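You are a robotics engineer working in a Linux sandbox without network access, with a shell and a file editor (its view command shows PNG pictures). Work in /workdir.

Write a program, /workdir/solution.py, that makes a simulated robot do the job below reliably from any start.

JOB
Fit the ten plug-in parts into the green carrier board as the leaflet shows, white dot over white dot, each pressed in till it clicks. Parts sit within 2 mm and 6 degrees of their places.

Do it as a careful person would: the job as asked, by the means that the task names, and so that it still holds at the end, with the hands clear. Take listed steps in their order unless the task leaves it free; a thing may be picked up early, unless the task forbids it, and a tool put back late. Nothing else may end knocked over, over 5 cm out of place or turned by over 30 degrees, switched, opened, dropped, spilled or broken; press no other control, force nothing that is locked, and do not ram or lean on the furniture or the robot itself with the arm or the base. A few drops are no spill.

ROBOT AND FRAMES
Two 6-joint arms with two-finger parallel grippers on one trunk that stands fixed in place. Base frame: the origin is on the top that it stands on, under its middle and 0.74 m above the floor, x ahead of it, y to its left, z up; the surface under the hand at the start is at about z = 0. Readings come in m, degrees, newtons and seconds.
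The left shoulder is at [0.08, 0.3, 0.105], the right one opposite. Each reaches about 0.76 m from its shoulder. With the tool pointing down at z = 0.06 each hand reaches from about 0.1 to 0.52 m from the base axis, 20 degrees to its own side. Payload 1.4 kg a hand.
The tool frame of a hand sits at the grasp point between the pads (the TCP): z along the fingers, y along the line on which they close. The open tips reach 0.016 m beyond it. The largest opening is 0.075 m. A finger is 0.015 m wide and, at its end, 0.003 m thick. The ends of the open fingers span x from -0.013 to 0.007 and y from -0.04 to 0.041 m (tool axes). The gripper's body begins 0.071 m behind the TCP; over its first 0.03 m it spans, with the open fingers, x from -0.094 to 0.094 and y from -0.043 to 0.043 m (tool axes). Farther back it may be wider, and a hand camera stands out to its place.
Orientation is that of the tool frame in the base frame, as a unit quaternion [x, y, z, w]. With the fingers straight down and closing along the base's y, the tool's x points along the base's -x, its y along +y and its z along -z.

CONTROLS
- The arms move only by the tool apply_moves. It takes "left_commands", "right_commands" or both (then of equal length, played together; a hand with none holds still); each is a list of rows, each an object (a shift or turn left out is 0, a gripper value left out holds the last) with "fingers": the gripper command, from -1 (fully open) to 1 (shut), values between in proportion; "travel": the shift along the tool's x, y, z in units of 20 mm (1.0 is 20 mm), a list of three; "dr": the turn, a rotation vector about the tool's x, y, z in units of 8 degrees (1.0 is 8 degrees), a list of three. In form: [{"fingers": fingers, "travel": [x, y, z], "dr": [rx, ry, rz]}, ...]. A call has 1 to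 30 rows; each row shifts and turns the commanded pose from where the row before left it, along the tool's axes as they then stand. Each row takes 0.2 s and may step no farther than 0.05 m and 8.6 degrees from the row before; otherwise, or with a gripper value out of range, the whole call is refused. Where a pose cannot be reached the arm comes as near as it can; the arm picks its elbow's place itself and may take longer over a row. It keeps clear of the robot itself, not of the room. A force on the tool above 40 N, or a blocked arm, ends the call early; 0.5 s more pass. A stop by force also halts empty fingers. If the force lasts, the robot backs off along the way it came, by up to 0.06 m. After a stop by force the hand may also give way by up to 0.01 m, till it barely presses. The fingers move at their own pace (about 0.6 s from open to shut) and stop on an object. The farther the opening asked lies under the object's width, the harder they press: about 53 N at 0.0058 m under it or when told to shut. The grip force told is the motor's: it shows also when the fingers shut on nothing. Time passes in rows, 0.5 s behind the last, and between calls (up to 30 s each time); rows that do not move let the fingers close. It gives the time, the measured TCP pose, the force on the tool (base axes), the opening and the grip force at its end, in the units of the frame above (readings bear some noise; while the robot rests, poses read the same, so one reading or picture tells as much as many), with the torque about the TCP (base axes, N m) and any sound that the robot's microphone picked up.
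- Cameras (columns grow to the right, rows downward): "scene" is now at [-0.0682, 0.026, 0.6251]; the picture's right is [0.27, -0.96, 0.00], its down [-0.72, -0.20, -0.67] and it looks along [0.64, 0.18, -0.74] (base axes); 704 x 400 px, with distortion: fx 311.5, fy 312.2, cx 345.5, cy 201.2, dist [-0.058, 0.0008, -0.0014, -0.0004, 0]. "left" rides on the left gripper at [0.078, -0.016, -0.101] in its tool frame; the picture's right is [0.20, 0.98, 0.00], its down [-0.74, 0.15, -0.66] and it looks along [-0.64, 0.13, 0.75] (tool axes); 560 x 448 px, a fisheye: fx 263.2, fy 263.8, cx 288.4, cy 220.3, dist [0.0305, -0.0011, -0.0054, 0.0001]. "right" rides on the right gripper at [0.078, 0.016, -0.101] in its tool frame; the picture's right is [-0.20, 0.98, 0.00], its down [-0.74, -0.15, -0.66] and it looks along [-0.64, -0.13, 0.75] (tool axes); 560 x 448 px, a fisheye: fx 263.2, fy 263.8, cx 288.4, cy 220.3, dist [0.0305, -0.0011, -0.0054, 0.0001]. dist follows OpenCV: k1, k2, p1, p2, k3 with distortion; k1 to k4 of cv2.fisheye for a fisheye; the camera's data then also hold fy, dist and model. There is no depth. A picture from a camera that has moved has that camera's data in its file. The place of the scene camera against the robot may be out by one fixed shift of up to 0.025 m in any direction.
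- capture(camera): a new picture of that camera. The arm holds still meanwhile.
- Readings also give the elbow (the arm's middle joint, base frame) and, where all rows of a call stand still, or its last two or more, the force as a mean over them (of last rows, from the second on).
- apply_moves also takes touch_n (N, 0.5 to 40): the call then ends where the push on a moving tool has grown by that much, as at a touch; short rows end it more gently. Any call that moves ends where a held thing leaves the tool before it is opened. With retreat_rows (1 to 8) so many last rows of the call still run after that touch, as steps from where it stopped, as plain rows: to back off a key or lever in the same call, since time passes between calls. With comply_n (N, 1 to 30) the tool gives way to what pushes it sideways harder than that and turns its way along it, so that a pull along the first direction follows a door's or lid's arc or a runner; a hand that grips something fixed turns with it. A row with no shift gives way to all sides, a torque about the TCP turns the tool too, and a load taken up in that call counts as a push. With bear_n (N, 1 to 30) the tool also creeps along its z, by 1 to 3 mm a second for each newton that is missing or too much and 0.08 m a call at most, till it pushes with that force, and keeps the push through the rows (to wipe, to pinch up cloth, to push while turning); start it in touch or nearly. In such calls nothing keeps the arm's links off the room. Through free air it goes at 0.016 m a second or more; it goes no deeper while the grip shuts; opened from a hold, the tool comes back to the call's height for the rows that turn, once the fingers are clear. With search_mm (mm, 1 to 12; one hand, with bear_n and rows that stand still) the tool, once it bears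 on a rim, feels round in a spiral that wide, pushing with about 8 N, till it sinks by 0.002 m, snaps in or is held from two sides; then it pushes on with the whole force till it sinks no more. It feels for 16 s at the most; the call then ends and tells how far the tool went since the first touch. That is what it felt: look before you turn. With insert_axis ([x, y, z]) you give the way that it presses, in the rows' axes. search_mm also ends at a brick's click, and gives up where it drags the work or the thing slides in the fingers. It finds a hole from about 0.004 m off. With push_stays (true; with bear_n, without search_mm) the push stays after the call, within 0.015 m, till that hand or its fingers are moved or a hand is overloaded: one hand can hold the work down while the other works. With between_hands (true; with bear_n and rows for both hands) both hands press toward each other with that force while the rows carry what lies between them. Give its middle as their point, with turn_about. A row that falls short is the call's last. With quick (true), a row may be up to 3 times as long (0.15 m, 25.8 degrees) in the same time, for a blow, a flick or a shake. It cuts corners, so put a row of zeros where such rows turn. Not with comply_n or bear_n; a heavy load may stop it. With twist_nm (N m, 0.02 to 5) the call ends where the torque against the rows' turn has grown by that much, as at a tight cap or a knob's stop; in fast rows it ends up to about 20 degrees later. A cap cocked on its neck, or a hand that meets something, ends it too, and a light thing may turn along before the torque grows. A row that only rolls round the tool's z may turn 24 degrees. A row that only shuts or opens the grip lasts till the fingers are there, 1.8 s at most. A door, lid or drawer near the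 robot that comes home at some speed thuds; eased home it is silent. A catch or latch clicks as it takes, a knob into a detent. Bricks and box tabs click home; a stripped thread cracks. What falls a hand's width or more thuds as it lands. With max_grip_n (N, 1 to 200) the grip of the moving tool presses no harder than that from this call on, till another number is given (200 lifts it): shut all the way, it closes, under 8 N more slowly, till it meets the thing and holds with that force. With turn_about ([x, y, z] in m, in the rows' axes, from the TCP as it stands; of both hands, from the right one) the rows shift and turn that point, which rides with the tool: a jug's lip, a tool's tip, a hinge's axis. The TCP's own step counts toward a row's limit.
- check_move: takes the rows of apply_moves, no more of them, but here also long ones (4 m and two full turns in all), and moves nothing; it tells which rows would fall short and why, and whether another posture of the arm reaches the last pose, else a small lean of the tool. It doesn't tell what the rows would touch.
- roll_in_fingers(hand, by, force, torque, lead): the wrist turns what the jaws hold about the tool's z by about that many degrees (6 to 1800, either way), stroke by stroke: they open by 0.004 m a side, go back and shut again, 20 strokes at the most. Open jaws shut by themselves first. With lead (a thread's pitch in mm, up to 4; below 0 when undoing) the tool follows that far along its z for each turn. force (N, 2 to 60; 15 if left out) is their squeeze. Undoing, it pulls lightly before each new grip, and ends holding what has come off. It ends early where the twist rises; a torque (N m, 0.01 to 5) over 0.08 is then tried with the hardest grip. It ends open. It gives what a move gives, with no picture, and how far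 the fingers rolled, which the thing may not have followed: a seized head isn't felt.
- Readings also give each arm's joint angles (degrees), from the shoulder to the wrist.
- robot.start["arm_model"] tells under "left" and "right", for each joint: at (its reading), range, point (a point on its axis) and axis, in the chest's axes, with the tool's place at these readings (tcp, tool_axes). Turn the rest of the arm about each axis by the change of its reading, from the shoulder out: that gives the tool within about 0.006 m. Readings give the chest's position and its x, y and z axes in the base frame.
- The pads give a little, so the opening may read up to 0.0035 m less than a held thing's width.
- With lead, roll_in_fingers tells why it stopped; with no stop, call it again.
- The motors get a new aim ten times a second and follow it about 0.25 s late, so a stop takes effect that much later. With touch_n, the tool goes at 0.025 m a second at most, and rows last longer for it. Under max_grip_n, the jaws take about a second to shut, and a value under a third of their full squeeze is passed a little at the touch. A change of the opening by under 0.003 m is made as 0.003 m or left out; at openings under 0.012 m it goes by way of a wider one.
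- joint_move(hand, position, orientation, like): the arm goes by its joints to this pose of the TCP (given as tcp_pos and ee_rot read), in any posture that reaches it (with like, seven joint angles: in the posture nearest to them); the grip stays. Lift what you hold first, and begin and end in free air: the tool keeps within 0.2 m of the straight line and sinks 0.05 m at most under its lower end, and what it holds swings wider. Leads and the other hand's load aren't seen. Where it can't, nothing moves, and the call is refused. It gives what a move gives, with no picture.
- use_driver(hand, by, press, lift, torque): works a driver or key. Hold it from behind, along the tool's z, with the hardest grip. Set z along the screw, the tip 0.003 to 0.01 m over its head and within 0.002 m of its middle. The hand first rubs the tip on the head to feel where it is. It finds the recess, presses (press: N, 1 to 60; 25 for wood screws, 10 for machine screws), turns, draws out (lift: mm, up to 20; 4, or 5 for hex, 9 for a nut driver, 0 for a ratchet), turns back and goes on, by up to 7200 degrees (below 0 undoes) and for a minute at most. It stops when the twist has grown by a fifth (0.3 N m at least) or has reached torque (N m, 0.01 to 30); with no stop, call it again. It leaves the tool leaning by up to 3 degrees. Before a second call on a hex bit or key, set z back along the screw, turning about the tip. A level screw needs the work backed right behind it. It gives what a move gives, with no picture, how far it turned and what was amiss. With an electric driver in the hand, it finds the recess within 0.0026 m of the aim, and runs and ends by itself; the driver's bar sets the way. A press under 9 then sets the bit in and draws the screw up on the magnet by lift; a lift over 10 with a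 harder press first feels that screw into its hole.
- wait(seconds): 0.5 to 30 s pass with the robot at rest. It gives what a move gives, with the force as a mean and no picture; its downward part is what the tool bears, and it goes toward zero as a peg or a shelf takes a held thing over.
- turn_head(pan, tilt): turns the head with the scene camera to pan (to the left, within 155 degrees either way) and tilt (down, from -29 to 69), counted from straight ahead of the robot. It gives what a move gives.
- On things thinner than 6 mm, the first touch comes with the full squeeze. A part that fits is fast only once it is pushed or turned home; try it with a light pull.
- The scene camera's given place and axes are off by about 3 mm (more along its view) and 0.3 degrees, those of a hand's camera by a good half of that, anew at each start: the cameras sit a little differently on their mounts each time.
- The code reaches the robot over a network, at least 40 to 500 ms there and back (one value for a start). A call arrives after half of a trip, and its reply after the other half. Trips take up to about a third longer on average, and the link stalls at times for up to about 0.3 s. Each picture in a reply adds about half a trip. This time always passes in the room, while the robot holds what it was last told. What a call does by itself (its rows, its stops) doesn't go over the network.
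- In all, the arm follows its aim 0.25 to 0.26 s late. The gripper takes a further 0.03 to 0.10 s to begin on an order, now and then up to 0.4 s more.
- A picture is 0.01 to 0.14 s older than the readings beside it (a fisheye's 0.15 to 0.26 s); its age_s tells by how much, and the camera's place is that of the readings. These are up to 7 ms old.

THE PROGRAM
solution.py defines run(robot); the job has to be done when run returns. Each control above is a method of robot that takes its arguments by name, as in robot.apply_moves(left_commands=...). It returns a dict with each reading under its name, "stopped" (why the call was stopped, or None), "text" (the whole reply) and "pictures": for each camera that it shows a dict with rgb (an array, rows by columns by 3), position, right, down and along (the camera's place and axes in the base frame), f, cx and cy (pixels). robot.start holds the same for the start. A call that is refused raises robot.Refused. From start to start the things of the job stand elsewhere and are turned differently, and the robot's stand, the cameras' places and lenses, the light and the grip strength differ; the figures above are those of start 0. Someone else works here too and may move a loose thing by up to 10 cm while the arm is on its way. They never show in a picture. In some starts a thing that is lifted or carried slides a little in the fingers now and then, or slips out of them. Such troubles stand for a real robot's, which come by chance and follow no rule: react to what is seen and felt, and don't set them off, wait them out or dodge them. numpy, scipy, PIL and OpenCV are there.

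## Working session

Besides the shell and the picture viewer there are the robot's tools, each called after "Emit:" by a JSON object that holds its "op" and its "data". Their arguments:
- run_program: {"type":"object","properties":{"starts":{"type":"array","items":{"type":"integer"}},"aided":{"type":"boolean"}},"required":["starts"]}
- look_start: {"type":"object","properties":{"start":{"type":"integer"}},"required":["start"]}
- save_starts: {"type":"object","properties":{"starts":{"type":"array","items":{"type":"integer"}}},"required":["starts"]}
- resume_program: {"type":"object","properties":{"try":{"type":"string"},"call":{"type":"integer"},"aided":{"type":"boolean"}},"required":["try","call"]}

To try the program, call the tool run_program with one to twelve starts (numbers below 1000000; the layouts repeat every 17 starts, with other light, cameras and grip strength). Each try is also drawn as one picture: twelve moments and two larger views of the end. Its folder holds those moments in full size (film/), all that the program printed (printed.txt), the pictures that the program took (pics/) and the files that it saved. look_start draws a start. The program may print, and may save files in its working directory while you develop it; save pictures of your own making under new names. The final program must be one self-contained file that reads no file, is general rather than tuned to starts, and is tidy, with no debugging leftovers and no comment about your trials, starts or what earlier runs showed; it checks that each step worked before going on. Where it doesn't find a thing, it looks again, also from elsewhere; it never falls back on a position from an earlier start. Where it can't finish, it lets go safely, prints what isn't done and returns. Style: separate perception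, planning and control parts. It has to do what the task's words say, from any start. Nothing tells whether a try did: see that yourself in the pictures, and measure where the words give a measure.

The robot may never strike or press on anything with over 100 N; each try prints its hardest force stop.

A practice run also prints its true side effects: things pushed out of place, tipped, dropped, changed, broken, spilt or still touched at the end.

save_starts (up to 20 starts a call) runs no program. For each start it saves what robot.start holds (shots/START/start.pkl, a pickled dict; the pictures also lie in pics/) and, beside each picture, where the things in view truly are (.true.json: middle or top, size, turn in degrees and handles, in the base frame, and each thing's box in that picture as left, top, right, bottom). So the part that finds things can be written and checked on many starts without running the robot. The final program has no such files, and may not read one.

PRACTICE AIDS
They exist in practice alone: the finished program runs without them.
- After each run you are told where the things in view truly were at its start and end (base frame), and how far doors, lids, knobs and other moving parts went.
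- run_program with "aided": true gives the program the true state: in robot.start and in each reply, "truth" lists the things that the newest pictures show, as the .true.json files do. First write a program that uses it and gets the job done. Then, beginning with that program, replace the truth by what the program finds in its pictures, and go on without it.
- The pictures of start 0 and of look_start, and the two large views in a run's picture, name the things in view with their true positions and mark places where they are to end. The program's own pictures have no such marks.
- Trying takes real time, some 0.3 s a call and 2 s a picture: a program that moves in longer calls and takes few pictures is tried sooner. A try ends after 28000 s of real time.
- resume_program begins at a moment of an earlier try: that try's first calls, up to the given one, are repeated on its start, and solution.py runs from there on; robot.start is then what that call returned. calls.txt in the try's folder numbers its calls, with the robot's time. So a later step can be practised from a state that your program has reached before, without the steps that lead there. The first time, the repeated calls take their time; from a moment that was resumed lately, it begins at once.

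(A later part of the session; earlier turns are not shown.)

View /workdir/runs/022_start6/film.png

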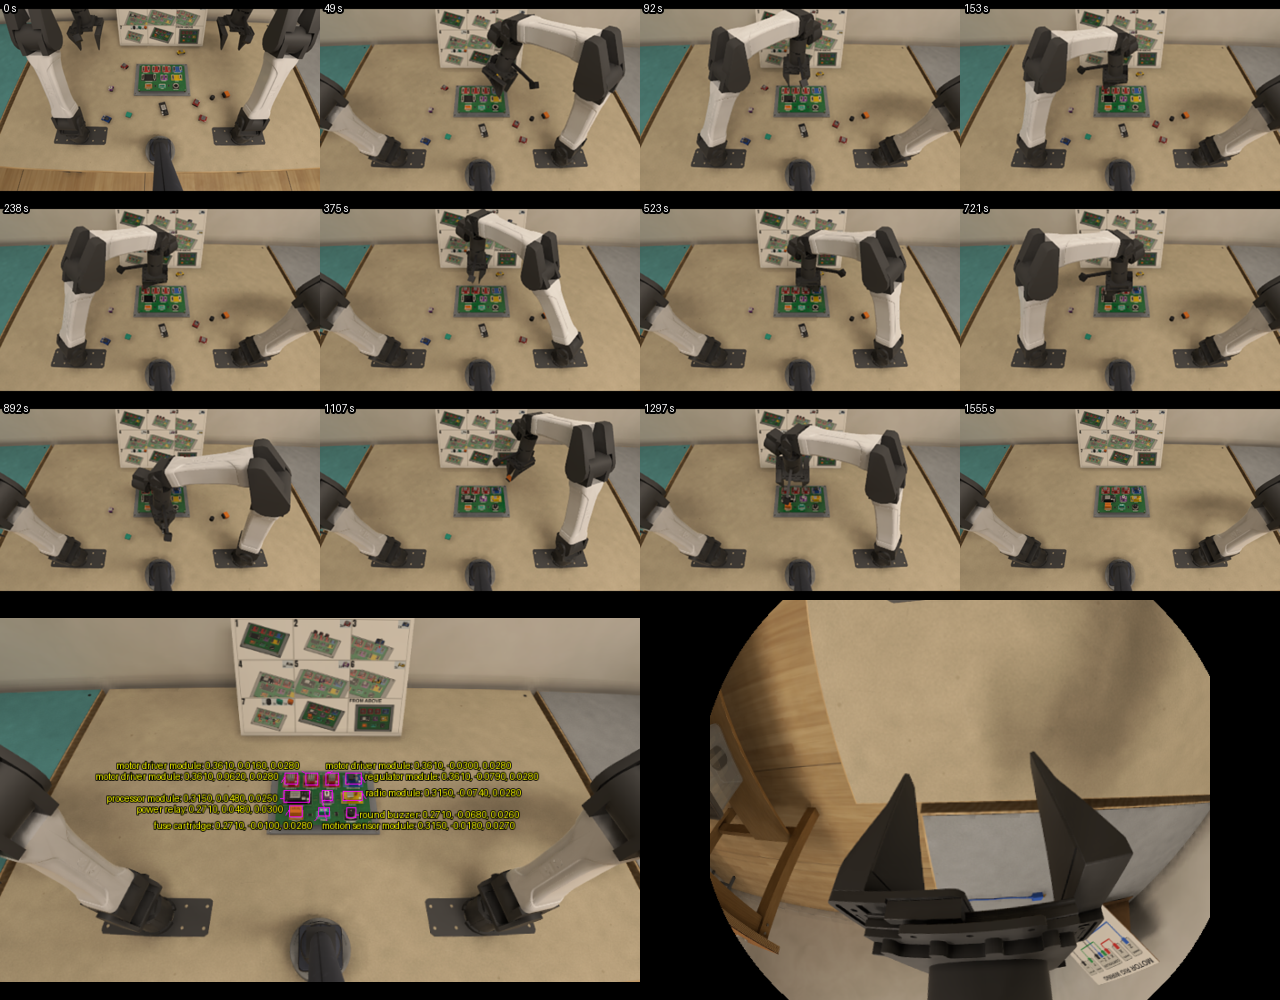

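```bash
cd /workdir && wc -l src/* && cat src/0_head.py src/a_geometry.py src/a_kinematics.py src/b_solids.py
```

```text
    14 src/0_head.py
    80 src/a_geometry.py
    81 src/a_kinematics.py
    83 src/b_solids.py
   176 src/b_things.py
   260 src/c_render.py
   230 src/d_views.py
   157 src/d_z_finding.py
   132 src/e_room.py
   222 src/e_z_plans.py
   217 src/f_control.py
   417 src/g_job.py
  2069 total
"""Fits the ten plug-in parts into the green carrier board."""

import itertools
import re
from collections import namedtuple
from contextlib import suppress
from functools import cached_property, lru_cache, partial

import cv2
import numpy as np
from scipy import sparse
from scipy.optimize import least_squares
from scipy.spatial import ConvexHull
from scipy.spatial.transform import Rotation
# =============================================================================
# GEOMETRY
# =============================================================================

rad, deg, inv, norm = np.radians, np.degrees, np.linalg.inv, np.linalg.norm
MM = 0.001
X, Y, Z = range(3)
UP = np.array([0.0, 0.0, 1.0])


def frame(rotation=np.eye(3), at=(0, 0, 0)):
    pose = np.eye(4)
    pose[:3, :3], pose[:3, 3] = rotation, at
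    return pose


def shift(x, y, z):
    return frame(at=(x, y, z))


def spin(axis, angle, at=(0, 0, 0)):
    """A frame turned about one of the axes; many frames for many angles."""
    pose = np.zeros(np.shape(angle) + (4, 4))
    i, j = (axis + 1) % 3, (axis + 2) % 3
    pose[..., axis, axis] = pose[..., 3, 3] = 1
    pose[..., i, i] = pose[..., j, j] = np.cos(angle)
    pose[..., j, i], pose[..., i, j], pose[..., :3, 3] = np.sin(angle), -np.sin(angle), at
    return pose


def place_of(pose):
    return pose[..., :3, 3]


def carry(pose, points):
    """Points taken from a frame into its parent; one set of them for each of many frames."""
    offset = place_of(pose) if pose.ndim == 2 else place_of(pose)[..., None, :]
    return np.asarray(points, float) @ np.swapaxes(pose[..., :3, :3], -1, -2) + offset


def nudge(pose, twist):
    """The pose after a shift and a turn in its own axes."""
    return pose @ frame(cv2.Rodrigues(np.asarray(twist[3:], float))[0], twist[:3])


def twist_between(a, b):
    step = inv(a) @ b
    return np.concatenate([place_of(step), Rotation.from_matrix(step[..., :3, :3]).as_rotvec()], -1)


def blend(a, b, share):
    return nudge(a, twist_between(a, b) * share)


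def gap_between(a, b):
    """The distance and the angle between two poses."""
    twist = twist_between(a, b)
    return norm(twist[:3]), norm(twist[3:])


def raised(pose, height):
    return shift(0, 0, height) @ pose


def along_sight(pose, eye, plane):
    """A pose moved along the line from an eye, till its origin lies in a frame's x-y plane."""
    sight = place_of(pose) - eye
    return shift(*sight * -place_of(inv(plane) @ pose)[Z] / (plane[:3, Z] @ sight)) @ pose


def heading(pose):
    return np.arctan2(pose[1, 0], pose[0, 0])


def unit(vector):
    return np.asarray(vector, float) / norm(vector)


def span(a, b, spacing):
    return np.linspace(a, b, 2 + int(norm(np.subtract(a, b)) / spacing))
# =============================================================================
# MODELS: the arms
# =============================================================================

SIDES = {"left": -1, "right": 1}
JOINT_LIMITS = rad([[-148, 173], [-88, 118], [2, 175], [-88, 88], [2, 178], [-118, 118]])
UPPER_ARM, FOREARM, ELBOW_BEND = 0.264, np.hypot(0.06, 0.245), np.arctan2(0.06, 0.245)
WRIST_TO_TCP = np.array([0.044, 0.0, 0.1663])
TIP = 0.0163              # how far the fingertips reach beyond the TCP
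FULL_OPENING = 0.075


def tool_at(at, yaw, pitch=0.0):
    """Fingers down, the camera on the side away from yaw; a pitch above 0 lowers the camera."""
    return spin(Z, yaw, at) @ spin(Y, np.pi - pitch)


def pitch_of(tool):
    return np.arctan2(-tool[..., Z, X], -tool[..., Z, Z])


class Arm:
    """One arm's kinematics. 'Read' poses are those that the robot reckons, 'true' ones are calibrated."""

    def __init__(self, name):
        self.name, self.side = name, SIDES[name]
        self.foot = np.array([0.06, -0.3 * self.side, 0.105])
        right = unit([-self.side * 0.203, 0.979, 0])
        along = unit(np.cross(right, np.cross([-0.643, -self.side * 0.133, 0.754], right)))
        self.mount = frame(np.array([right, np.cross(along, right), along]).T, (0.078, self.side * 0.016, -0.101))
        self.base_error, self.joint_errors, self.tool_error = np.eye(4), np.zeros(6), np.eye(4)

    def links(self, joints):
        """The frames of the shoulder, the elbow, the two wrist joints and the tool."""
        q = np.moveaxis(joints, -1, 0)
        shoulder = spin(Z, self.side * q[0], self.foot) @ spin(Y, q[1], (0.02, 0, 0))
        elbow = shoulder @ spin(Y, q[2], (0, 0, UPPER_ARM))
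        wrist = elbow @ spin(Y, q[3], (-0.06, 0, 0.245))
        roll = wrist @ spin(X, self.side * (q[4] - np.pi / 2), (0, 0, 0.074)) @ spin(Z, self.side * q[5])
        return shoulder, elbow, wrist, roll, roll @ shift(*WRIST_TO_TCP)

    def read_pose(self, joints):
        return self.links(joints)[-1]

    def true_links(self, joints):
        *links, tool = self.links(joints + self.joint_errors)
        return [self.base_error @ link for link in (*links, tool @ self.tool_error)]

    def true_pose(self, joints):
        return self.true_links(joints)[-1]

    def read_joints(self, pose):
        """The joint angles for a read pose, whatever their limits; NaN where it is too far."""
        x, y, z = np.moveaxis(place_of(pose) - pose[..., :3, :3] @ WRIST_TO_TCP - self.foot, -1, 0)
        yaw = np.arctan2(y, x)
        turn = spin(Z, -yaw) @ pose
        pitch = np.arctan2(turn[..., X, Z], turn[..., Z, Z]) % (2 * np.pi)
        out, up = np.hypot(x, y) - 0.02 - 0.074 * np.sin(pitch), z - 0.074 * np.cos(pitch)
        cosine = (out ** 2 + up ** 2 - UPPER_ARM ** 2 - FOREARM ** 2) / (2 * UPPER_ARM * FOREARM)
        bend = np.arccos(np.where(np.abs(cosine) < 0.97, cosine, np.nan))
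        shoulder = np.arctan2(out, up) - np.arctan2(FOREARM * np.sin(bend), UPPER_ARM + FOREARM * cosine)
        return np.stack([self.side * yaw, shoulder, bend + ELBOW_BEND, pitch - shoulder - bend - ELBOW_BEND,
                         np.pi / 2 - self.side * np.arcsin(np.clip(turn[..., Y, Z], -1, 1)),
                         self.side * np.arctan2(turn[..., Y, X], turn[..., Y, Y])], -1)

    def joints_for(self, pose):
        """The joint readings at which the tool truly has this pose."""
        return self.read_joints(inv(self.base_error) @ pose @ inv(self.tool_error)) - self.joint_errors

    def posture(self, swing, reach, height, roll=0.0):
        """Joint angles with the fingers about down, at some reach from the arm's foot."""
        joints = self.read_joints(tool_at((self.foot[X] + reach, self.foot[Y], height), 0))
        return within_limits(joints + (swing, 0, 0, 0, 0, roll))


def limit_margin(joints):
    return np.nan_to_num(np.minimum(joints - JOINT_LIMITS[:, 0], JOINT_LIMITS[:, 1] - joints).min(-1), nan=-1.0)


def within_limits(joints, margin=rad(2)):
    return np.clip(joints, JOINT_LIMITS[:, 0] + margin, JOINT_LIMITS[:, 1] - margin)
# =============================================================================
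# MODELS: the shapes of the board, the parts and the fingers (sizes in mm)
# =============================================================================

class Solid:
    """A convex body given by its planes, perhaps with a convex hollow that is open at the top."""

    def __init__(self, planes, faces, low, high):
        self.planes, self.faces = np.asarray(planes, float), np.asarray(faces, np.int16)
        self.low, self.high = np.asarray(low, float), np.asarray(high, float)
        self.hollow = None


def facing(normal):
    """Which of the six sides a normal points to, and that side's direction."""
    side = int(np.argmax(np.r_[normal, np.negative(normal)]))
    return side, np.vstack([np.eye(3), -np.eye(3)])[side]


class Model:
    """Solids whose faces have an expected colour, relative to that of the table."""

    def __init__(self):
        self.solids, self.tags, self._looks = [], {}, []

    def _face(self, name, material, side, normal):
        """The number of a face. Faces of one name, material and side share their colour."""
        if (name, material, side) not in self.tags:
            self.tags[name, material, side] = len(self._looks)
            self._looks.append((*MATERIALS[material], normal))
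        return self.tags[name, material, side]

    def colours(self, up):
        """The faces' colours under a light from above, which is given in the model's axes."""
        top, side, normal = self.looks
        return side + (top - side) * np.maximum(normal @ up, 0)[:, None]

    def _prism(self, name, material, normals, offsets, z, low, high):
        planes = [(*n, 0, d * MM) for n, d in zip(normals, offsets)] + [(0, 0, 1, z[1] * MM), (0, 0, -1, -z[0] * MM)]
        printed = z[1] - z[0] < 0.3
        faces = [self._face(name, material, *facing(UP if printed else plane[:3])) for plane in planes]
        return Solid(planes, faces, np.r_[low, z[0]] * MM, np.r_[high, z[1]] * MM)

    def _block(self, name, material, at, size, z):
        low, high = np.subtract(at, np.divide(size, 2)), np.add(at, np.divide(size, 2))
        return self._prism(name, material, [(1, 0), (-1, 0), (0, 1), (0, -1)],
                           [high[0], -low[0], high[1], -low[1]], z, low, high)

    def _disc(self, name, material, at, radius, z):
        count = 20 if radius > 4 else 10
        angles = np.arange(count) * 2 * np.pi / count
        normals = np.c_[np.cos(angles), np.sin(angles)]
        offsets = normals @ at + radius * (1 - 1.6 / count ** 2)
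        return self._prism(name, material, normals, offsets, z, np.subtract(at, radius), np.add(at, radius))

    def _shape(self, name, material, at, size, z):
        return (self._block if np.ndim(size) else self._disc)(name, material, at, size, z)

    def add(self, name, material, at, size, z):
        """A block (size: length and width) or an upright cylinder (size: radius) between two heights."""
        self.solids.append(self._shape(name, material, at, size, z))
        return self

    def hollow(self, name, lining, floor, at, size, bottom):
        """Hollows out the last solid from its top down to the given height."""
        outer = self.solids[-1]
        outer.hollow = self._shape(name, lining, at, size, (bottom, outer.high[2] / MM + 0.01))
        outer.hollow.faces[-1] = self._face(name, floor, "floor", UP)

    def add_hull(self, name, material, corners):
        corners = np.asarray(corners, float) * MM
        planes = np.unique(ConvexHull(corners).equations.round(7), axis=0) * (1, 1, 1, -1)
        faces = [self._face(name, material, *facing(plane[:3])) for plane in planes]
        self.solids.append(Solid(planes, faces, corners.min(0), corners.max(0)))
        return self

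    def done(self):
        grid = np.array(list(itertools.product((0, 0.25, 0.5, 0.75, 1), (0, 0.25, 0.5, 0.75, 1), (0, 1))))
        self.probes = np.array([s.low + grid * (s.high - s.low) for s in self.solids])
        self.looks = np.array(self._looks).transpose(1, 0, 2)
        self.low, self.high = self.probes.min((0, 1)), self.probes.max((0, 1))
        self.middle, self.outline = (self.low + self.high) / 2, self.low + grid * (self.high - self.low)
        return self
```

```bash
cd /workdir && cat src/b_things.py src/c_render.py
```

```text
# Colours of a material's upward and sideways faces, as multiples of the table's colour.
MATERIALS = {
    "green": ((0.22, 0.62, 0.42), (0.15, 0.40, 0.28)),
    "grey": ((0.62, 0.70, 0.95), (0.40, 0.45, 0.60)),
    "white": ((1.20, 1.33, 1.65), (0.75, 0.82, 0.98)),
    "print": ((0.75, 1.00, 1.10), (0.75, 1.00, 1.10)),
    "lining": ((0.50, 0.55, 0.65), (0.50, 0.55, 0.65)),
    "dark": ((0.15, 0.17, 0.20), (0.13, 0.14, 0.16)),
    "black": ((0.25, 0.28, 0.36), (0.15, 0.17, 0.21)),
    "red": ((0.92, 0.25, 0.30), (0.60, 0.15, 0.18)),
    "blue": ((0.32, 0.62, 1.35), (0.12, 0.25, 0.65)),
    "navy": ((0.18, 0.40, 1.10), (0.10, 0.22, 0.60)),
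    "purple": ((0.65, 0.32, 1.10), (0.40, 0.18, 0.70)),
    "yellow": ((1.15, 1.05, 0.20), (0.75, 0.65, 0.10)),
    "orange": ((1.25, 0.72, 0.25), (0.85, 0.45, 0.14)),
    "teal": ((0.25, 0.95, 1.00), (0.12, 0.55, 0.55)),
    "metal": ((0.90, 1.00, 1.25), (0.65, 0.70, 0.82)),
    "can on black": ((0.90, 1.00, 1.25), (0.22, 0.25, 0.30)),
    "can on yellow": ((0.90, 1.00, 1.25), (0.85, 0.75, 0.15)),
    "copper": ((0.70, 0.35, 0.18), (0.55, 0.26, 0.12)),
    "finger": ((0.27, 0.30, 0.38), (0.27, 0.30, 0.38)),
}

BOARD_HEIGHT = 0.018      # top of the green board over the table
SOCKET_HEIGHT = 5.7
SOCKET_WALL = 2.2

# Plug-in modules: length and width. Each has a long header at -x, a short one and the dot at +x.
MODULES = {"driver": (28, 24), "regulator": (34, 22), "processor": (56, 26), "sensor": (22, 18), "radio": (38, 20)}

# The board's places in the order of the leaflet: part, middle, field colour, label width.
# The board's x runs to the right along its rows, its y from the buzzer's row to the drivers'.
Place = namedtuple("Place", "kind at colour label")
PLACES = [Place(*place) for place in (
    ("driver", (-71.8, 44.8), "red", 24), ("driver", (-25.8, 44.8), "red", 24), ("driver", (20.1, 44.8), "red", 24),
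    ("regulator", (69.0, 44.8), "blue", 31),
    ("processor", (-57.9, -1.0), "black", 32),
    ("sensor", (8.15, -1.0), "purple", 20.5),
    ("radio", (64.1, -1.0), "yellow", 16),
    ("relay", (-58.0, -44.95), "orange", 17), ("fuse", (0.1, -44.95), "teal", 13), ("buzzer", (58.1, -44.95), "black", 21))]


def seat_on_board(place):
    return shift(*np.multiply(PLACES[place].at, MM), 0)


@lru_cache(None)
def board_model():
    model = Model()
    model.add("plate", "grey", (0, 0), (237, 170.5), (-BOARD_HEIGHT / MM, -11))
    model.add("board", "green", (0, 0), (203.7, 141), (-1.6, 0))

    def socket(name, at, size, floor):
        model.add(name, "white", at, np.add(size, SOCKET_WALL * (1 + np.ndim(size))), (0, SOCKET_HEIGHT))
        model.hollow(name, "lining", floor, at, size, 0.3)

    for index, (kind, (x, y), colour, label) in enumerate(PLACES):
        if kind in MODULES:
            length, width = MODULES[kind]
            field, end = (length + 8.8, width + 8.8), length / 2 - 2.5
            socket((index, "long"), (x - end, y), (5.3, width + 0.25), "dark")
            socket((index, "short"), (x + end, y + 3), (5.3, width - 5.75), "dark")
            model.add((index, "dot"), "white", (x + end, y - width / 2 + 1.27), 2.43, (0, 0.1))
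        else:
            field, size = {"relay": ((29, 23), (20.2, 14.2)), "fuse": ((29, 18), (20.2, 9.2)),
                           "buzzer": ((27, 27), 9.3)}[kind]
            socket(index, (x, y), size, colour)
        model.add("outline", "white", (x, y), np.add(field, 1), (0, 0.03))
        model.add(index, colour, (x, y), field, (0, 0.06))
        model.add("label", "print", (x, y - field[1] / 2 - 3.4), (label, 3.7), (0, 0.03))
    return model.done()


# ---- The parts. Each has its origin under the middle of its plug, and the board's axes once it is seated.

HEADER_HEIGHT, PCB_TOP = 8.5, 10.1
PLUGS = {"relay": (24, 18, 25), "fuse": (22, 10, 20), "buzzer": (18, 18, 17)}
PCB_COLOURS = {"driver": "red", "regulator": "navy", "processor": "black", "sensor": "purple", "radio": "yellow"}

# What stands on each module: material, middle, size or radius, height over the PCB.
COMPONENTS = {
    "driver": [("metal", (0, 0.1), (15.2, 15), 2.1)] + [("metal", (3.45 * i, 0.1), (1.4, 15), 10.8) for i in range(-2, 3)],
    "regulator": [("black", (-4.7, 0.5), (11.2, 11.2), 6.5), ("metal", (5.9, 4.8), 3.7, 9.8),
                  ("metal", (5.9, -4.7), 3.7, 9.8)],
    "processor": [("can on black", (-2.9, -0.1), (22.1, 18.1), 3.9), ("metal", (15.6, -9.6), (8, 6), 3),
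                  ("black", (15.2, 3.5), (7.5, 7), 2)],
    "sensor": [("white", (0, 0), (9.8, 13.7), 7.8)],
    "radio": [("can on yellow", (-5.05, 0), (13.8, 13.8), 3.25), ("copper", (7.8, 0.3), 2.9, 9)],
}


@lru_cache(None)
def part_model(kind):
    model = Model()
    if kind == "buzzer":
        return model.add("body", "black", (0, 0), 8.95, (0, 17)).add("hole", "metal", (0, 0), 1.4, (17, 17.1)).done()
    if kind in PLUGS:
        length, width, height = PLUGS[kind]
        plug, body, size = ("black", "orange", (19.7, 13.8)) if kind == "relay" else ("teal", "teal", (19.8, 8.6))
        model.add("plug", plug, (0, 0), size, (0, 7)).add("body", body, (0, 0), (length, width), (7, height))
        if kind == "fuse":
            model.add("print", "print", (0, 0), (14.5, 4.6), (height, height + 0.1))
        return model.done()
    length, width = MODULES[kind]
    model.add("long", "black", (2.5 - length / 2, 0), (5, width - 0.4), (0, HEADER_HEIGHT))
    model.add("short", "black", (length / 2 - 2.5, 3), (5, width - 6.4), (0, HEADER_HEIGHT))
    model.add("pcb", PCB_COLOURS[kind], (0, 0), (length, width), (HEADER_HEIGHT, PCB_TOP))
    model.add("dot", "white", (length / 2 - 3, 3 - width / 2), 2.5, (PCB_TOP, PCB_TOP + 0.15))
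    for index, (material, at, size, height) in enumerate(COMPONENTS[kind]):
        model.add(index if kind != "driver" else index > 0, material, at, size, (PCB_TOP, PCB_TOP + height))
    if kind == "sensor":
        top = PCB_TOP + COMPONENTS[kind][0][3]
        model.add("arrow", "dark", (0, -1.95), (2, 6), (top, top + 0.1))
        model.add_hull("arrow", "dark", [(x, y, z) for x, y in ((-3.3, 0.35), (3.3, 0.35), (0, 5.35)) for z in (top, top + 0.1)])
    return model.done()


# How many ways round a part fits its socket.
SYMMETRY = {**dict.fromkeys(MODULES, 1), "relay": 2, "fuse": 2, "buzzer": 12}

# Grips from above: the direction of closing, width, height of the fingertips, whether they leave the socket free.
TOP_GRIPS = {
    "driver": [(0, 15.2, 13, True), (90, 15, 13, True)],
    "sensor": [(0, 9.8, 12.2, True), (90, 13.7, 12.2, True)],
    "regulator": [(0, 34, 4, False), (90, 22, 4.5, True)],
    "processor": [(0, 56, 4, False), (90, 26, 4.5, True)],
    "radio": [(0, 38, 4, False), (90, 20, 4.5, True)],
    "relay": [(0, 24, 13, True), (90, 18, 13, True)],
    "fuse": [(0, 22, 11.5, True), (90, 10, 11.5, True)],
    "buzzer": [(angle, 17.5, 11, True) for angle in range(0, 180, 30)],
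}

# Grips for a part that lies: the axis of closing, width, where the pads go.
SIDE_GRIPS = {
    **{kind: [(X, length, (0, 1, 6.5)), (Y, width, (0, 0, 8))] for kind, (length, width) in MODULES.items()},
    "relay": [(X, 24, (0, 0, 15)), (Y, 18, (0, 0, 15)), (Z, 25, (0, 0, 12.5))],
    "fuse": [(X, 22, (0, 0, 13)), (Y, 10, (0, 0, 13)), (Z, 20, (0, 0, 10))],
    "buzzer": [(X, 18, (0, 0, 8.5)), (Y, 18, (0, 0, 8.5)), (Z, 17, (0, 0, 8.5))],
}


@lru_cache(None)
def resting_faces(kind):
    """The poses of a part that stands, lies on a side, stands on an end or is upside down, over the origin."""
    model, faces = part_model(kind), []
    for turn in [np.eye(4), *spin(X, rad([90, -90])), *spin(Y, rad([90, -90])), spin(X, np.pi)]:
        middle, corners = carry(turn, model.middle), carry(turn, model.outline)
        faces.append(shift(-middle[X], -middle[Y], -corners[:, Z].min()) @ turn)
    return faces


# ---- The gripper, in the tool's frame. A finger's sections: z, back, inner and outer front, inner and outer face.

FINGER_SECTIONS = [(15.7, -4.5, 5.0, 7.1, 0.17, 2.15), (-11.3, -31.9, 12.4, 6.3, 0.7, 7.6), (-50, -56, 20.5, 7, 4.6, 24)]
FINGER_ROOT = [(-26, -42, 14, 6, 3, 13), (-48, -60, 20, 11, 3, 27), (-75, -70, 22, 20, 2, 27)]


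def add_fingers(model, sections, opening):
    rings = [[(back, inner, z), (back, outer, z), (front, inner, z), (corner, outer, z)]
             for z, back, front, corner, inner, outer in sections]
    for side in (-1, 1):
        for upper, lower in zip(rings, rings[1:]):
            model.add_hull(side, "finger", (np.array(upper + lower) + (0, opening / 2, 0)) * (1, side, 1))
    return model


@lru_cache(64)
def finger_model(opening):
    return add_fingers(Model(), FINGER_SECTIONS, opening).done()


@lru_cache(64)
def gripper_bulk(opening):
    """A generous shape round the gripper behind its fingertips."""
    model = add_fingers(Model(), FINGER_ROOT, opening)
    return model.add("body", "finger", (-36, 0), (116, 100), (-200, -63)).done()
# =============================================================================
# PERCEPTION: pictures, drawing the models, fitting them
# =============================================================================

FISHEYE_EDGE = rad(59)    # beyond this angle a hand's picture goes dark
LENS_BLUR = 1.0           # pixels
PIXELS_PER_SAMPLE = 12    # neighbouring pixels that together tell as much as one free sample


class Picture:
    """One camera picture with its lens model."""

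    _ray_tables = {}

    def __init__(self, data):
        self.rgb = np.asarray(data["rgb"], np.float32) / 255
        self.focal = np.array([data["f"], data.get("fy", data["f"])])
        self.centre = np.array([data["cx"], data["cy"]])
        self.dist = np.asarray(data.get("dist", np.zeros(5)), float)
        self.fisheye = data.get("model") == "fisheye"
        u, _, v = np.linalg.svd(np.array([data["right"], data["down"], data["along"]]).T)
        self.given = frame(u @ v, data["position"])
        self.size = self.rgb.shape[1], self.rgb.shape[0]
        self.valid = np.ones(self.rgb.shape[:2], bool)
        if self.fisheye:
            self.valid = self.ray_table(1)[..., 2] > np.cos(FISHEYE_EDGE)

    def project(self, points):
        """Pixels of points that are given in the camera's frame."""
        k = self.dist
        if self.fisheye:
            radius = np.hypot(points[..., 0], points[..., 1]) + 1e-12
            angle = np.minimum(np.arctan2(radius, points[..., 2]), 1.6)
            gain = angle * np.polyval([k[3], k[2], k[1], k[0], 1], angle ** 2) / radius
            flat = points[..., :2] * gain[..., None]
        else:
            flat = np.clip(points[..., :2] / np.maximum(points[..., 2:], 1e-3), -1.6, 1.6)
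            flat = flat + self._distortion(flat)
        return flat * self.focal + self.centre

    def _distortion(self, flat):
        k, x, y = self.dist, flat[..., 0], flat[..., 1]
        r2 = x * x + y * y
        radial = r2 * (k[0] + r2 * (k[1] + r2 * k[4]))
        return np.stack([x * radial + 2 * k[2] * x * y + k[3] * (r2 + 2 * x * x),
                         y * radial + 2 * k[3] * x * y + k[2] * (r2 + 2 * y * y)], -1)

    def rays(self, pixels):
        """Unit rays through pixels, in the camera's frame."""
        k, seen = self.dist, (np.asarray(pixels, float) - self.centre) / self.focal
        if self.fisheye:
            angle = radius = norm(seen, axis=-1, keepdims=True) + 1e-12
            for _ in range(5):
                angle = radius / np.polyval([k[3], k[2], k[1], k[0], 1], angle ** 2)
            return np.concatenate([seen * np.sin(angle) / radius, np.cos(angle)], -1)
        flat = seen
        for _ in range(8):
            flat = seen - self._distortion(flat)
        ray = np.concatenate([flat, np.ones_like(flat[..., :1])], -1)
        return ray / norm(ray, axis=-1, keepdims=True)

    def ray_table(self, fine):
        """Rays for the whole picture, fine x fine of them to a pixel."""
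        key = (fine, self.size, *self.focal, *self.centre, *self.dist)
        if key not in self._ray_tables:
            axes = [(np.arange(n * fine) + 0.5) / fine - 0.5 for n in self.size]
            rows = [self.rays(np.stack([axes[0], np.full_like(axes[0], y)], -1)) for y in axes[1]]
            self._ray_tables[key] = np.array(rows, np.float32)
        return self._ray_tables[key]

    def window(self, points, margin):
        """The pixel box (left, top, right, bottom) round some points."""
        pixels = self.project(points)
        low = np.clip(np.floor(pixels.min(0)) - margin, 0, self.size)
        high = np.clip(np.ceil(pixels.max(0)) + margin + 1, 0, self.size)
        return tuple(int(v) for v in (*low, *high))

    def pixel_jacobian(self, points):
        step = 1e-5
        return np.stack([self.project(points + step * axis) - self.project(points - step * axis)
                         for axis in np.eye(3)], -1) / (2 * step)


def blur(image, sigma):
    return cv2.GaussianBlur(image, (0, 0), sigma, borderType=cv2.BORDER_REPLICATE) if sigma else image


def grow(mask, pixels):
    kernel = cv2.getStructuringElement(cv2.MORPH_ELLIPSE, (2 * pixels + 1,) * 2)
    return cv2.dilate(mask.astype(np.uint8), kernel) > 0


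def sample(image, pixels):
    pixels = pixels.astype(np.float32)
    return cv2.remap(image, pixels[:, :1], pixels[:, 1:], cv2.INTER_LINEAR,
                     borderMode=cv2.BORDER_REPLICATE)[:, 0]


def extreme(values, rows, pick, better):
    """Per pixel, the least or greatest of some planes' values, and that plane."""
    best, plane = values[rows[0]], np.full(values.shape[1:], rows[0], np.int16)
    for row in rows[1:]:
        plane[better(values[row], best)] = row
        best = pick(best, values[row])
    return best, plane


def cut(planes, camera, rays):
    """Inverse distances at which rays enter and leave a convex body, with the planes met."""
    slack = planes[:, 3] - planes[:, :3] @ camera[:3, 3]
    slack[np.abs(slack) < 1e-7] = 1e-7
    slopes = (planes[:, :3] @ camera[:3, :3] / slack[:, None]).astype(np.float32)
    values = (slopes @ rays.reshape(-1, 3).T).reshape(len(planes), *rays.shape[:2])
    front, back = np.flatnonzero(slack < 0), np.flatnonzero(slack > 0)
    if not len(front):
        nothing = np.zeros(rays.shape[:2], np.float32)
        return nothing, nothing.astype(np.int16), nothing, values
    enter, plane = extreme(values, front, np.minimum, np.less)
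    leave = np.maximum(values[back].max(0), 0) if len(back) else np.zeros_like(enter)
    return enter, plane, leave, (values, back)


class Drawing:
    """Models ray-cast into a window of a picture: which face each ray meets, and how near."""

    def __init__(self, picture, items, window, fine=2):
        self.picture, self.window, self.fine = picture, window, fine
        left, top, right, bottom = window
        self.pixels = np.s_[top:bottom, left:right]
        rays = picture.ray_table(fine)[top * fine:bottom * fine, left * fine:right * fine]
        self.face = np.zeros(rays.shape[:2], np.int16)
        self.nearness = np.zeros(rays.shape[:2], np.float32)
        self.owner = np.concatenate([[-1]] + [np.full(len(m.tags), i) for i, (m, _) in enumerate(items)])
        self.expected = np.vstack([[1, 1, 1]] + [model.colours((picture.given @ pose)[Z, :3]) for model, pose in items],
                                  dtype=np.float32)
        first = 1
        for model, pose in items:
            self._draw(model, pose, rays, first)
            first += len(model.tags)

    def _draw(self, model, pose, rays, first):
        camera = inv(pose)
        probes = self.picture.project(carry(pose, model.probes)) - self.window[:2]
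        limit = rays.shape[1], rays.shape[0]
        low, high = probes.min(1), probes.max(1)
        margin = 1.5 + 0.02 * (high - low).max(1, keepdims=True)
        low = np.clip((low - margin) * self.fine, 0, limit).astype(int)
        high = np.clip((high + margin + 1) * self.fine, 0, limit).astype(int)
        for solid, (x0, y0), (x1, y1) in zip(model.solids, low, high):
            if x1 <= x0 or y1 <= y0:
                continue
            area = np.s_[y0:y1, x0:x1]
            enter, plane, leave, _ = cut(solid.planes, camera, rays[area])
            hit, face = enter > leave, solid.faces[plane]
            if solid.hollow is not None and hit.any():
                mouth, _, wall, (values, back) = cut(solid.hollow.planes, camera, rays[area])
                inside = (mouth >= enter) & (wall < enter)
                plane = extreme(values, back, np.maximum, np.greater)[1]
                enter = np.where(inside, wall, enter)
                face = np.where(inside, solid.hollow.faces[plane], face)
            hit &= enter > self.nearness[area]
            np.copyto(self.nearness[area], enter, where=hit)
            np.copyto(self.face[area], face + np.int16(first), where=hit)

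    def shrink(self, image):
        left, top, right, bottom = self.window
        return cv2.resize(image, (right - left, bottom - top), interpolation=cv2.INTER_AREA)

    def paint(self, colours, sigma):
        return blur(self.shrink(np.take(colours, self.face, axis=0)), sigma)

    def cover(self, item):
        """The share of each pixel that shows one of the items."""
        return self.shrink(np.take((self.owner == item).astype(np.float32), self.face))

    def shares(self):
        """A sparse matrix: the share of each pixel that each face covers."""
        height, width = (n // self.fine for n in self.face.shape)
        faces = self.face.reshape(height, self.fine, width, self.fine).transpose(0, 2, 1, 3).ravel()
        count = self.fine ** 2
        return sparse.csr_matrix((np.full(len(faces), 1 / count, np.float32), faces.astype(np.int32),
                                  np.arange(0, len(faces) + 1, count)), (height * width, len(self.owner)))

    def seen_colours(self, usable, start, trust):
        """The colour of each face as the picture shows it; small faces stay near their start colour."""
        shares, image = self.shares(), self.picture.rgb[self.pixels]
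        weight = usable.astype(np.float32)
        area = (shares.T @ weight.ravel())[:, None]
        colours = start.copy()
        for _ in range(4):
            drawn = blur((shares @ colours).reshape(image.shape), LENS_BLUR)
            error = blur((image - drawn) * weight[..., None], LENS_BLUR)
            colours += (shares.T @ error.reshape(-1, 3) + trust * (start - colours)) / (area + trust)
        return np.clip(colours, 0, 1)

    def nearest_surface(self, reach):
        """For each pixel, the distance to the nearest surface within reach, and the item it belongs to."""
        middle = np.s_[self.fine // 2::self.fine, self.fine // 2::self.fine]
        nearness, owner = self.nearness[middle], self.owner[self.face[middle]]
        kernel = cv2.getStructuringElement(cv2.MORPH_ELLIPSE, (2 * reach + 1,) * 2)
        best, whose = np.zeros_like(nearness), np.full(owner.shape, -1)
        for item in np.unique(owner[owner >= 0]):
            near = cv2.dilate(np.where(owner == item, nearness, 0).astype(np.float32), kernel)
            whose[near > best] = item
            best = np.maximum(best, near)
        return 1 / np.maximum(best, 1e-3), whose


def band_pass(image, usable, sigma, flatten=0.85):
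    """An image smoothed by sigma, and freed from slow changes of light and of contrast."""
    weight = usable.astype(np.float32)

    def smooth(values, width):
        return blur(values * weight[..., None], width).reshape(values.shape) / (blur(weight, width)[..., None] + 1e-4)

    image = np.maximum(image, 0.01) ** 0.6
    detail = smooth(image, sigma) - flatten * smooth(image, 2.5 + 2 * sigma)
    return 0.1 * detail / np.sqrt(smooth((detail ** 2).sum(-1, keepdims=True), 2 + 2 * sigma) + 0.02 ** 2)


class Match:
    """A drawing set against the picture, to pull one of its items into place."""

    def __init__(self, drawing, item, pose, colours, usable, sigma, most=5000):
        picture = self.picture = drawing.picture
        self.corner = np.array(drawing.window[:2])
        self.seen = band_pass(picture.rgb[drawing.pixels], usable, sigma)
        self.drawn = band_pass(drawing.paint(colours, LENS_BLUR), usable, sigma)
        slope = np.stack([cv2.Scharr(self.drawn, cv2.CV_32F, *d) / 32 for d in ((1, 0), (0, 1))], -1)
        reach = int(round(1.5 + sigma))
        distance, whose = drawing.nearest_surface(reach)
        strength = np.sqrt((slope ** 2).sum((2, 3))) * ((whose == item) & ~grow(~usable, reach - 1))
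        rows, cols = np.nonzero(strength > max(0.06 * strength.max(), 1e-3))
        keep = np.s_[::len(rows) // most + 1]
        rows, cols = self.at = rows[keep], cols[keep]
        self.count = len(rows)
        points = picture.ray_table(1)[drawing.pixels][rows, cols] * distance[rows, cols, None]
        self.points = carry(inv(pose), points)
        self.template = self.drawn[rows, cols]
        along = slope[rows, cols] @ (picture.pixel_jacobian(points.astype(float)) @ pose[:3, :3])
        self.jacobian = np.concatenate([along, np.cross(self.points[:, None], along)], -1)

    def residual(self, pose):
        return sample(self.seen, self.picture.project(carry(pose, self.points)) - self.corner) - self.template

    def normal_equations(self, pose):
        """The information matrix and the pull on the item's twist."""
        error = self.residual(pose)
        size = (error ** 2).sum(1)
        scale = max(np.median(size), 1e-4)
        weight = 1 / (scale + size / 3) / PIXELS_PER_SAMPLE
        weighted = (self.jacobian * weight[:, None, None]).reshape(-1, 6)
        return weighted.T @ self.jacobian.reshape(-1, 6), -weighted.T @ error.ravel()

    def agreement(self, pose):
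        """The correlation of drawn and seen, 1 at best."""
        drawn = self.template - self.template.mean(0)
        seen = self.residual(pose) + self.template
        seen -= seen.mean(0)
        return float((drawn * seen).sum() / (norm(drawn) * norm(seen) + 1e-9))
```

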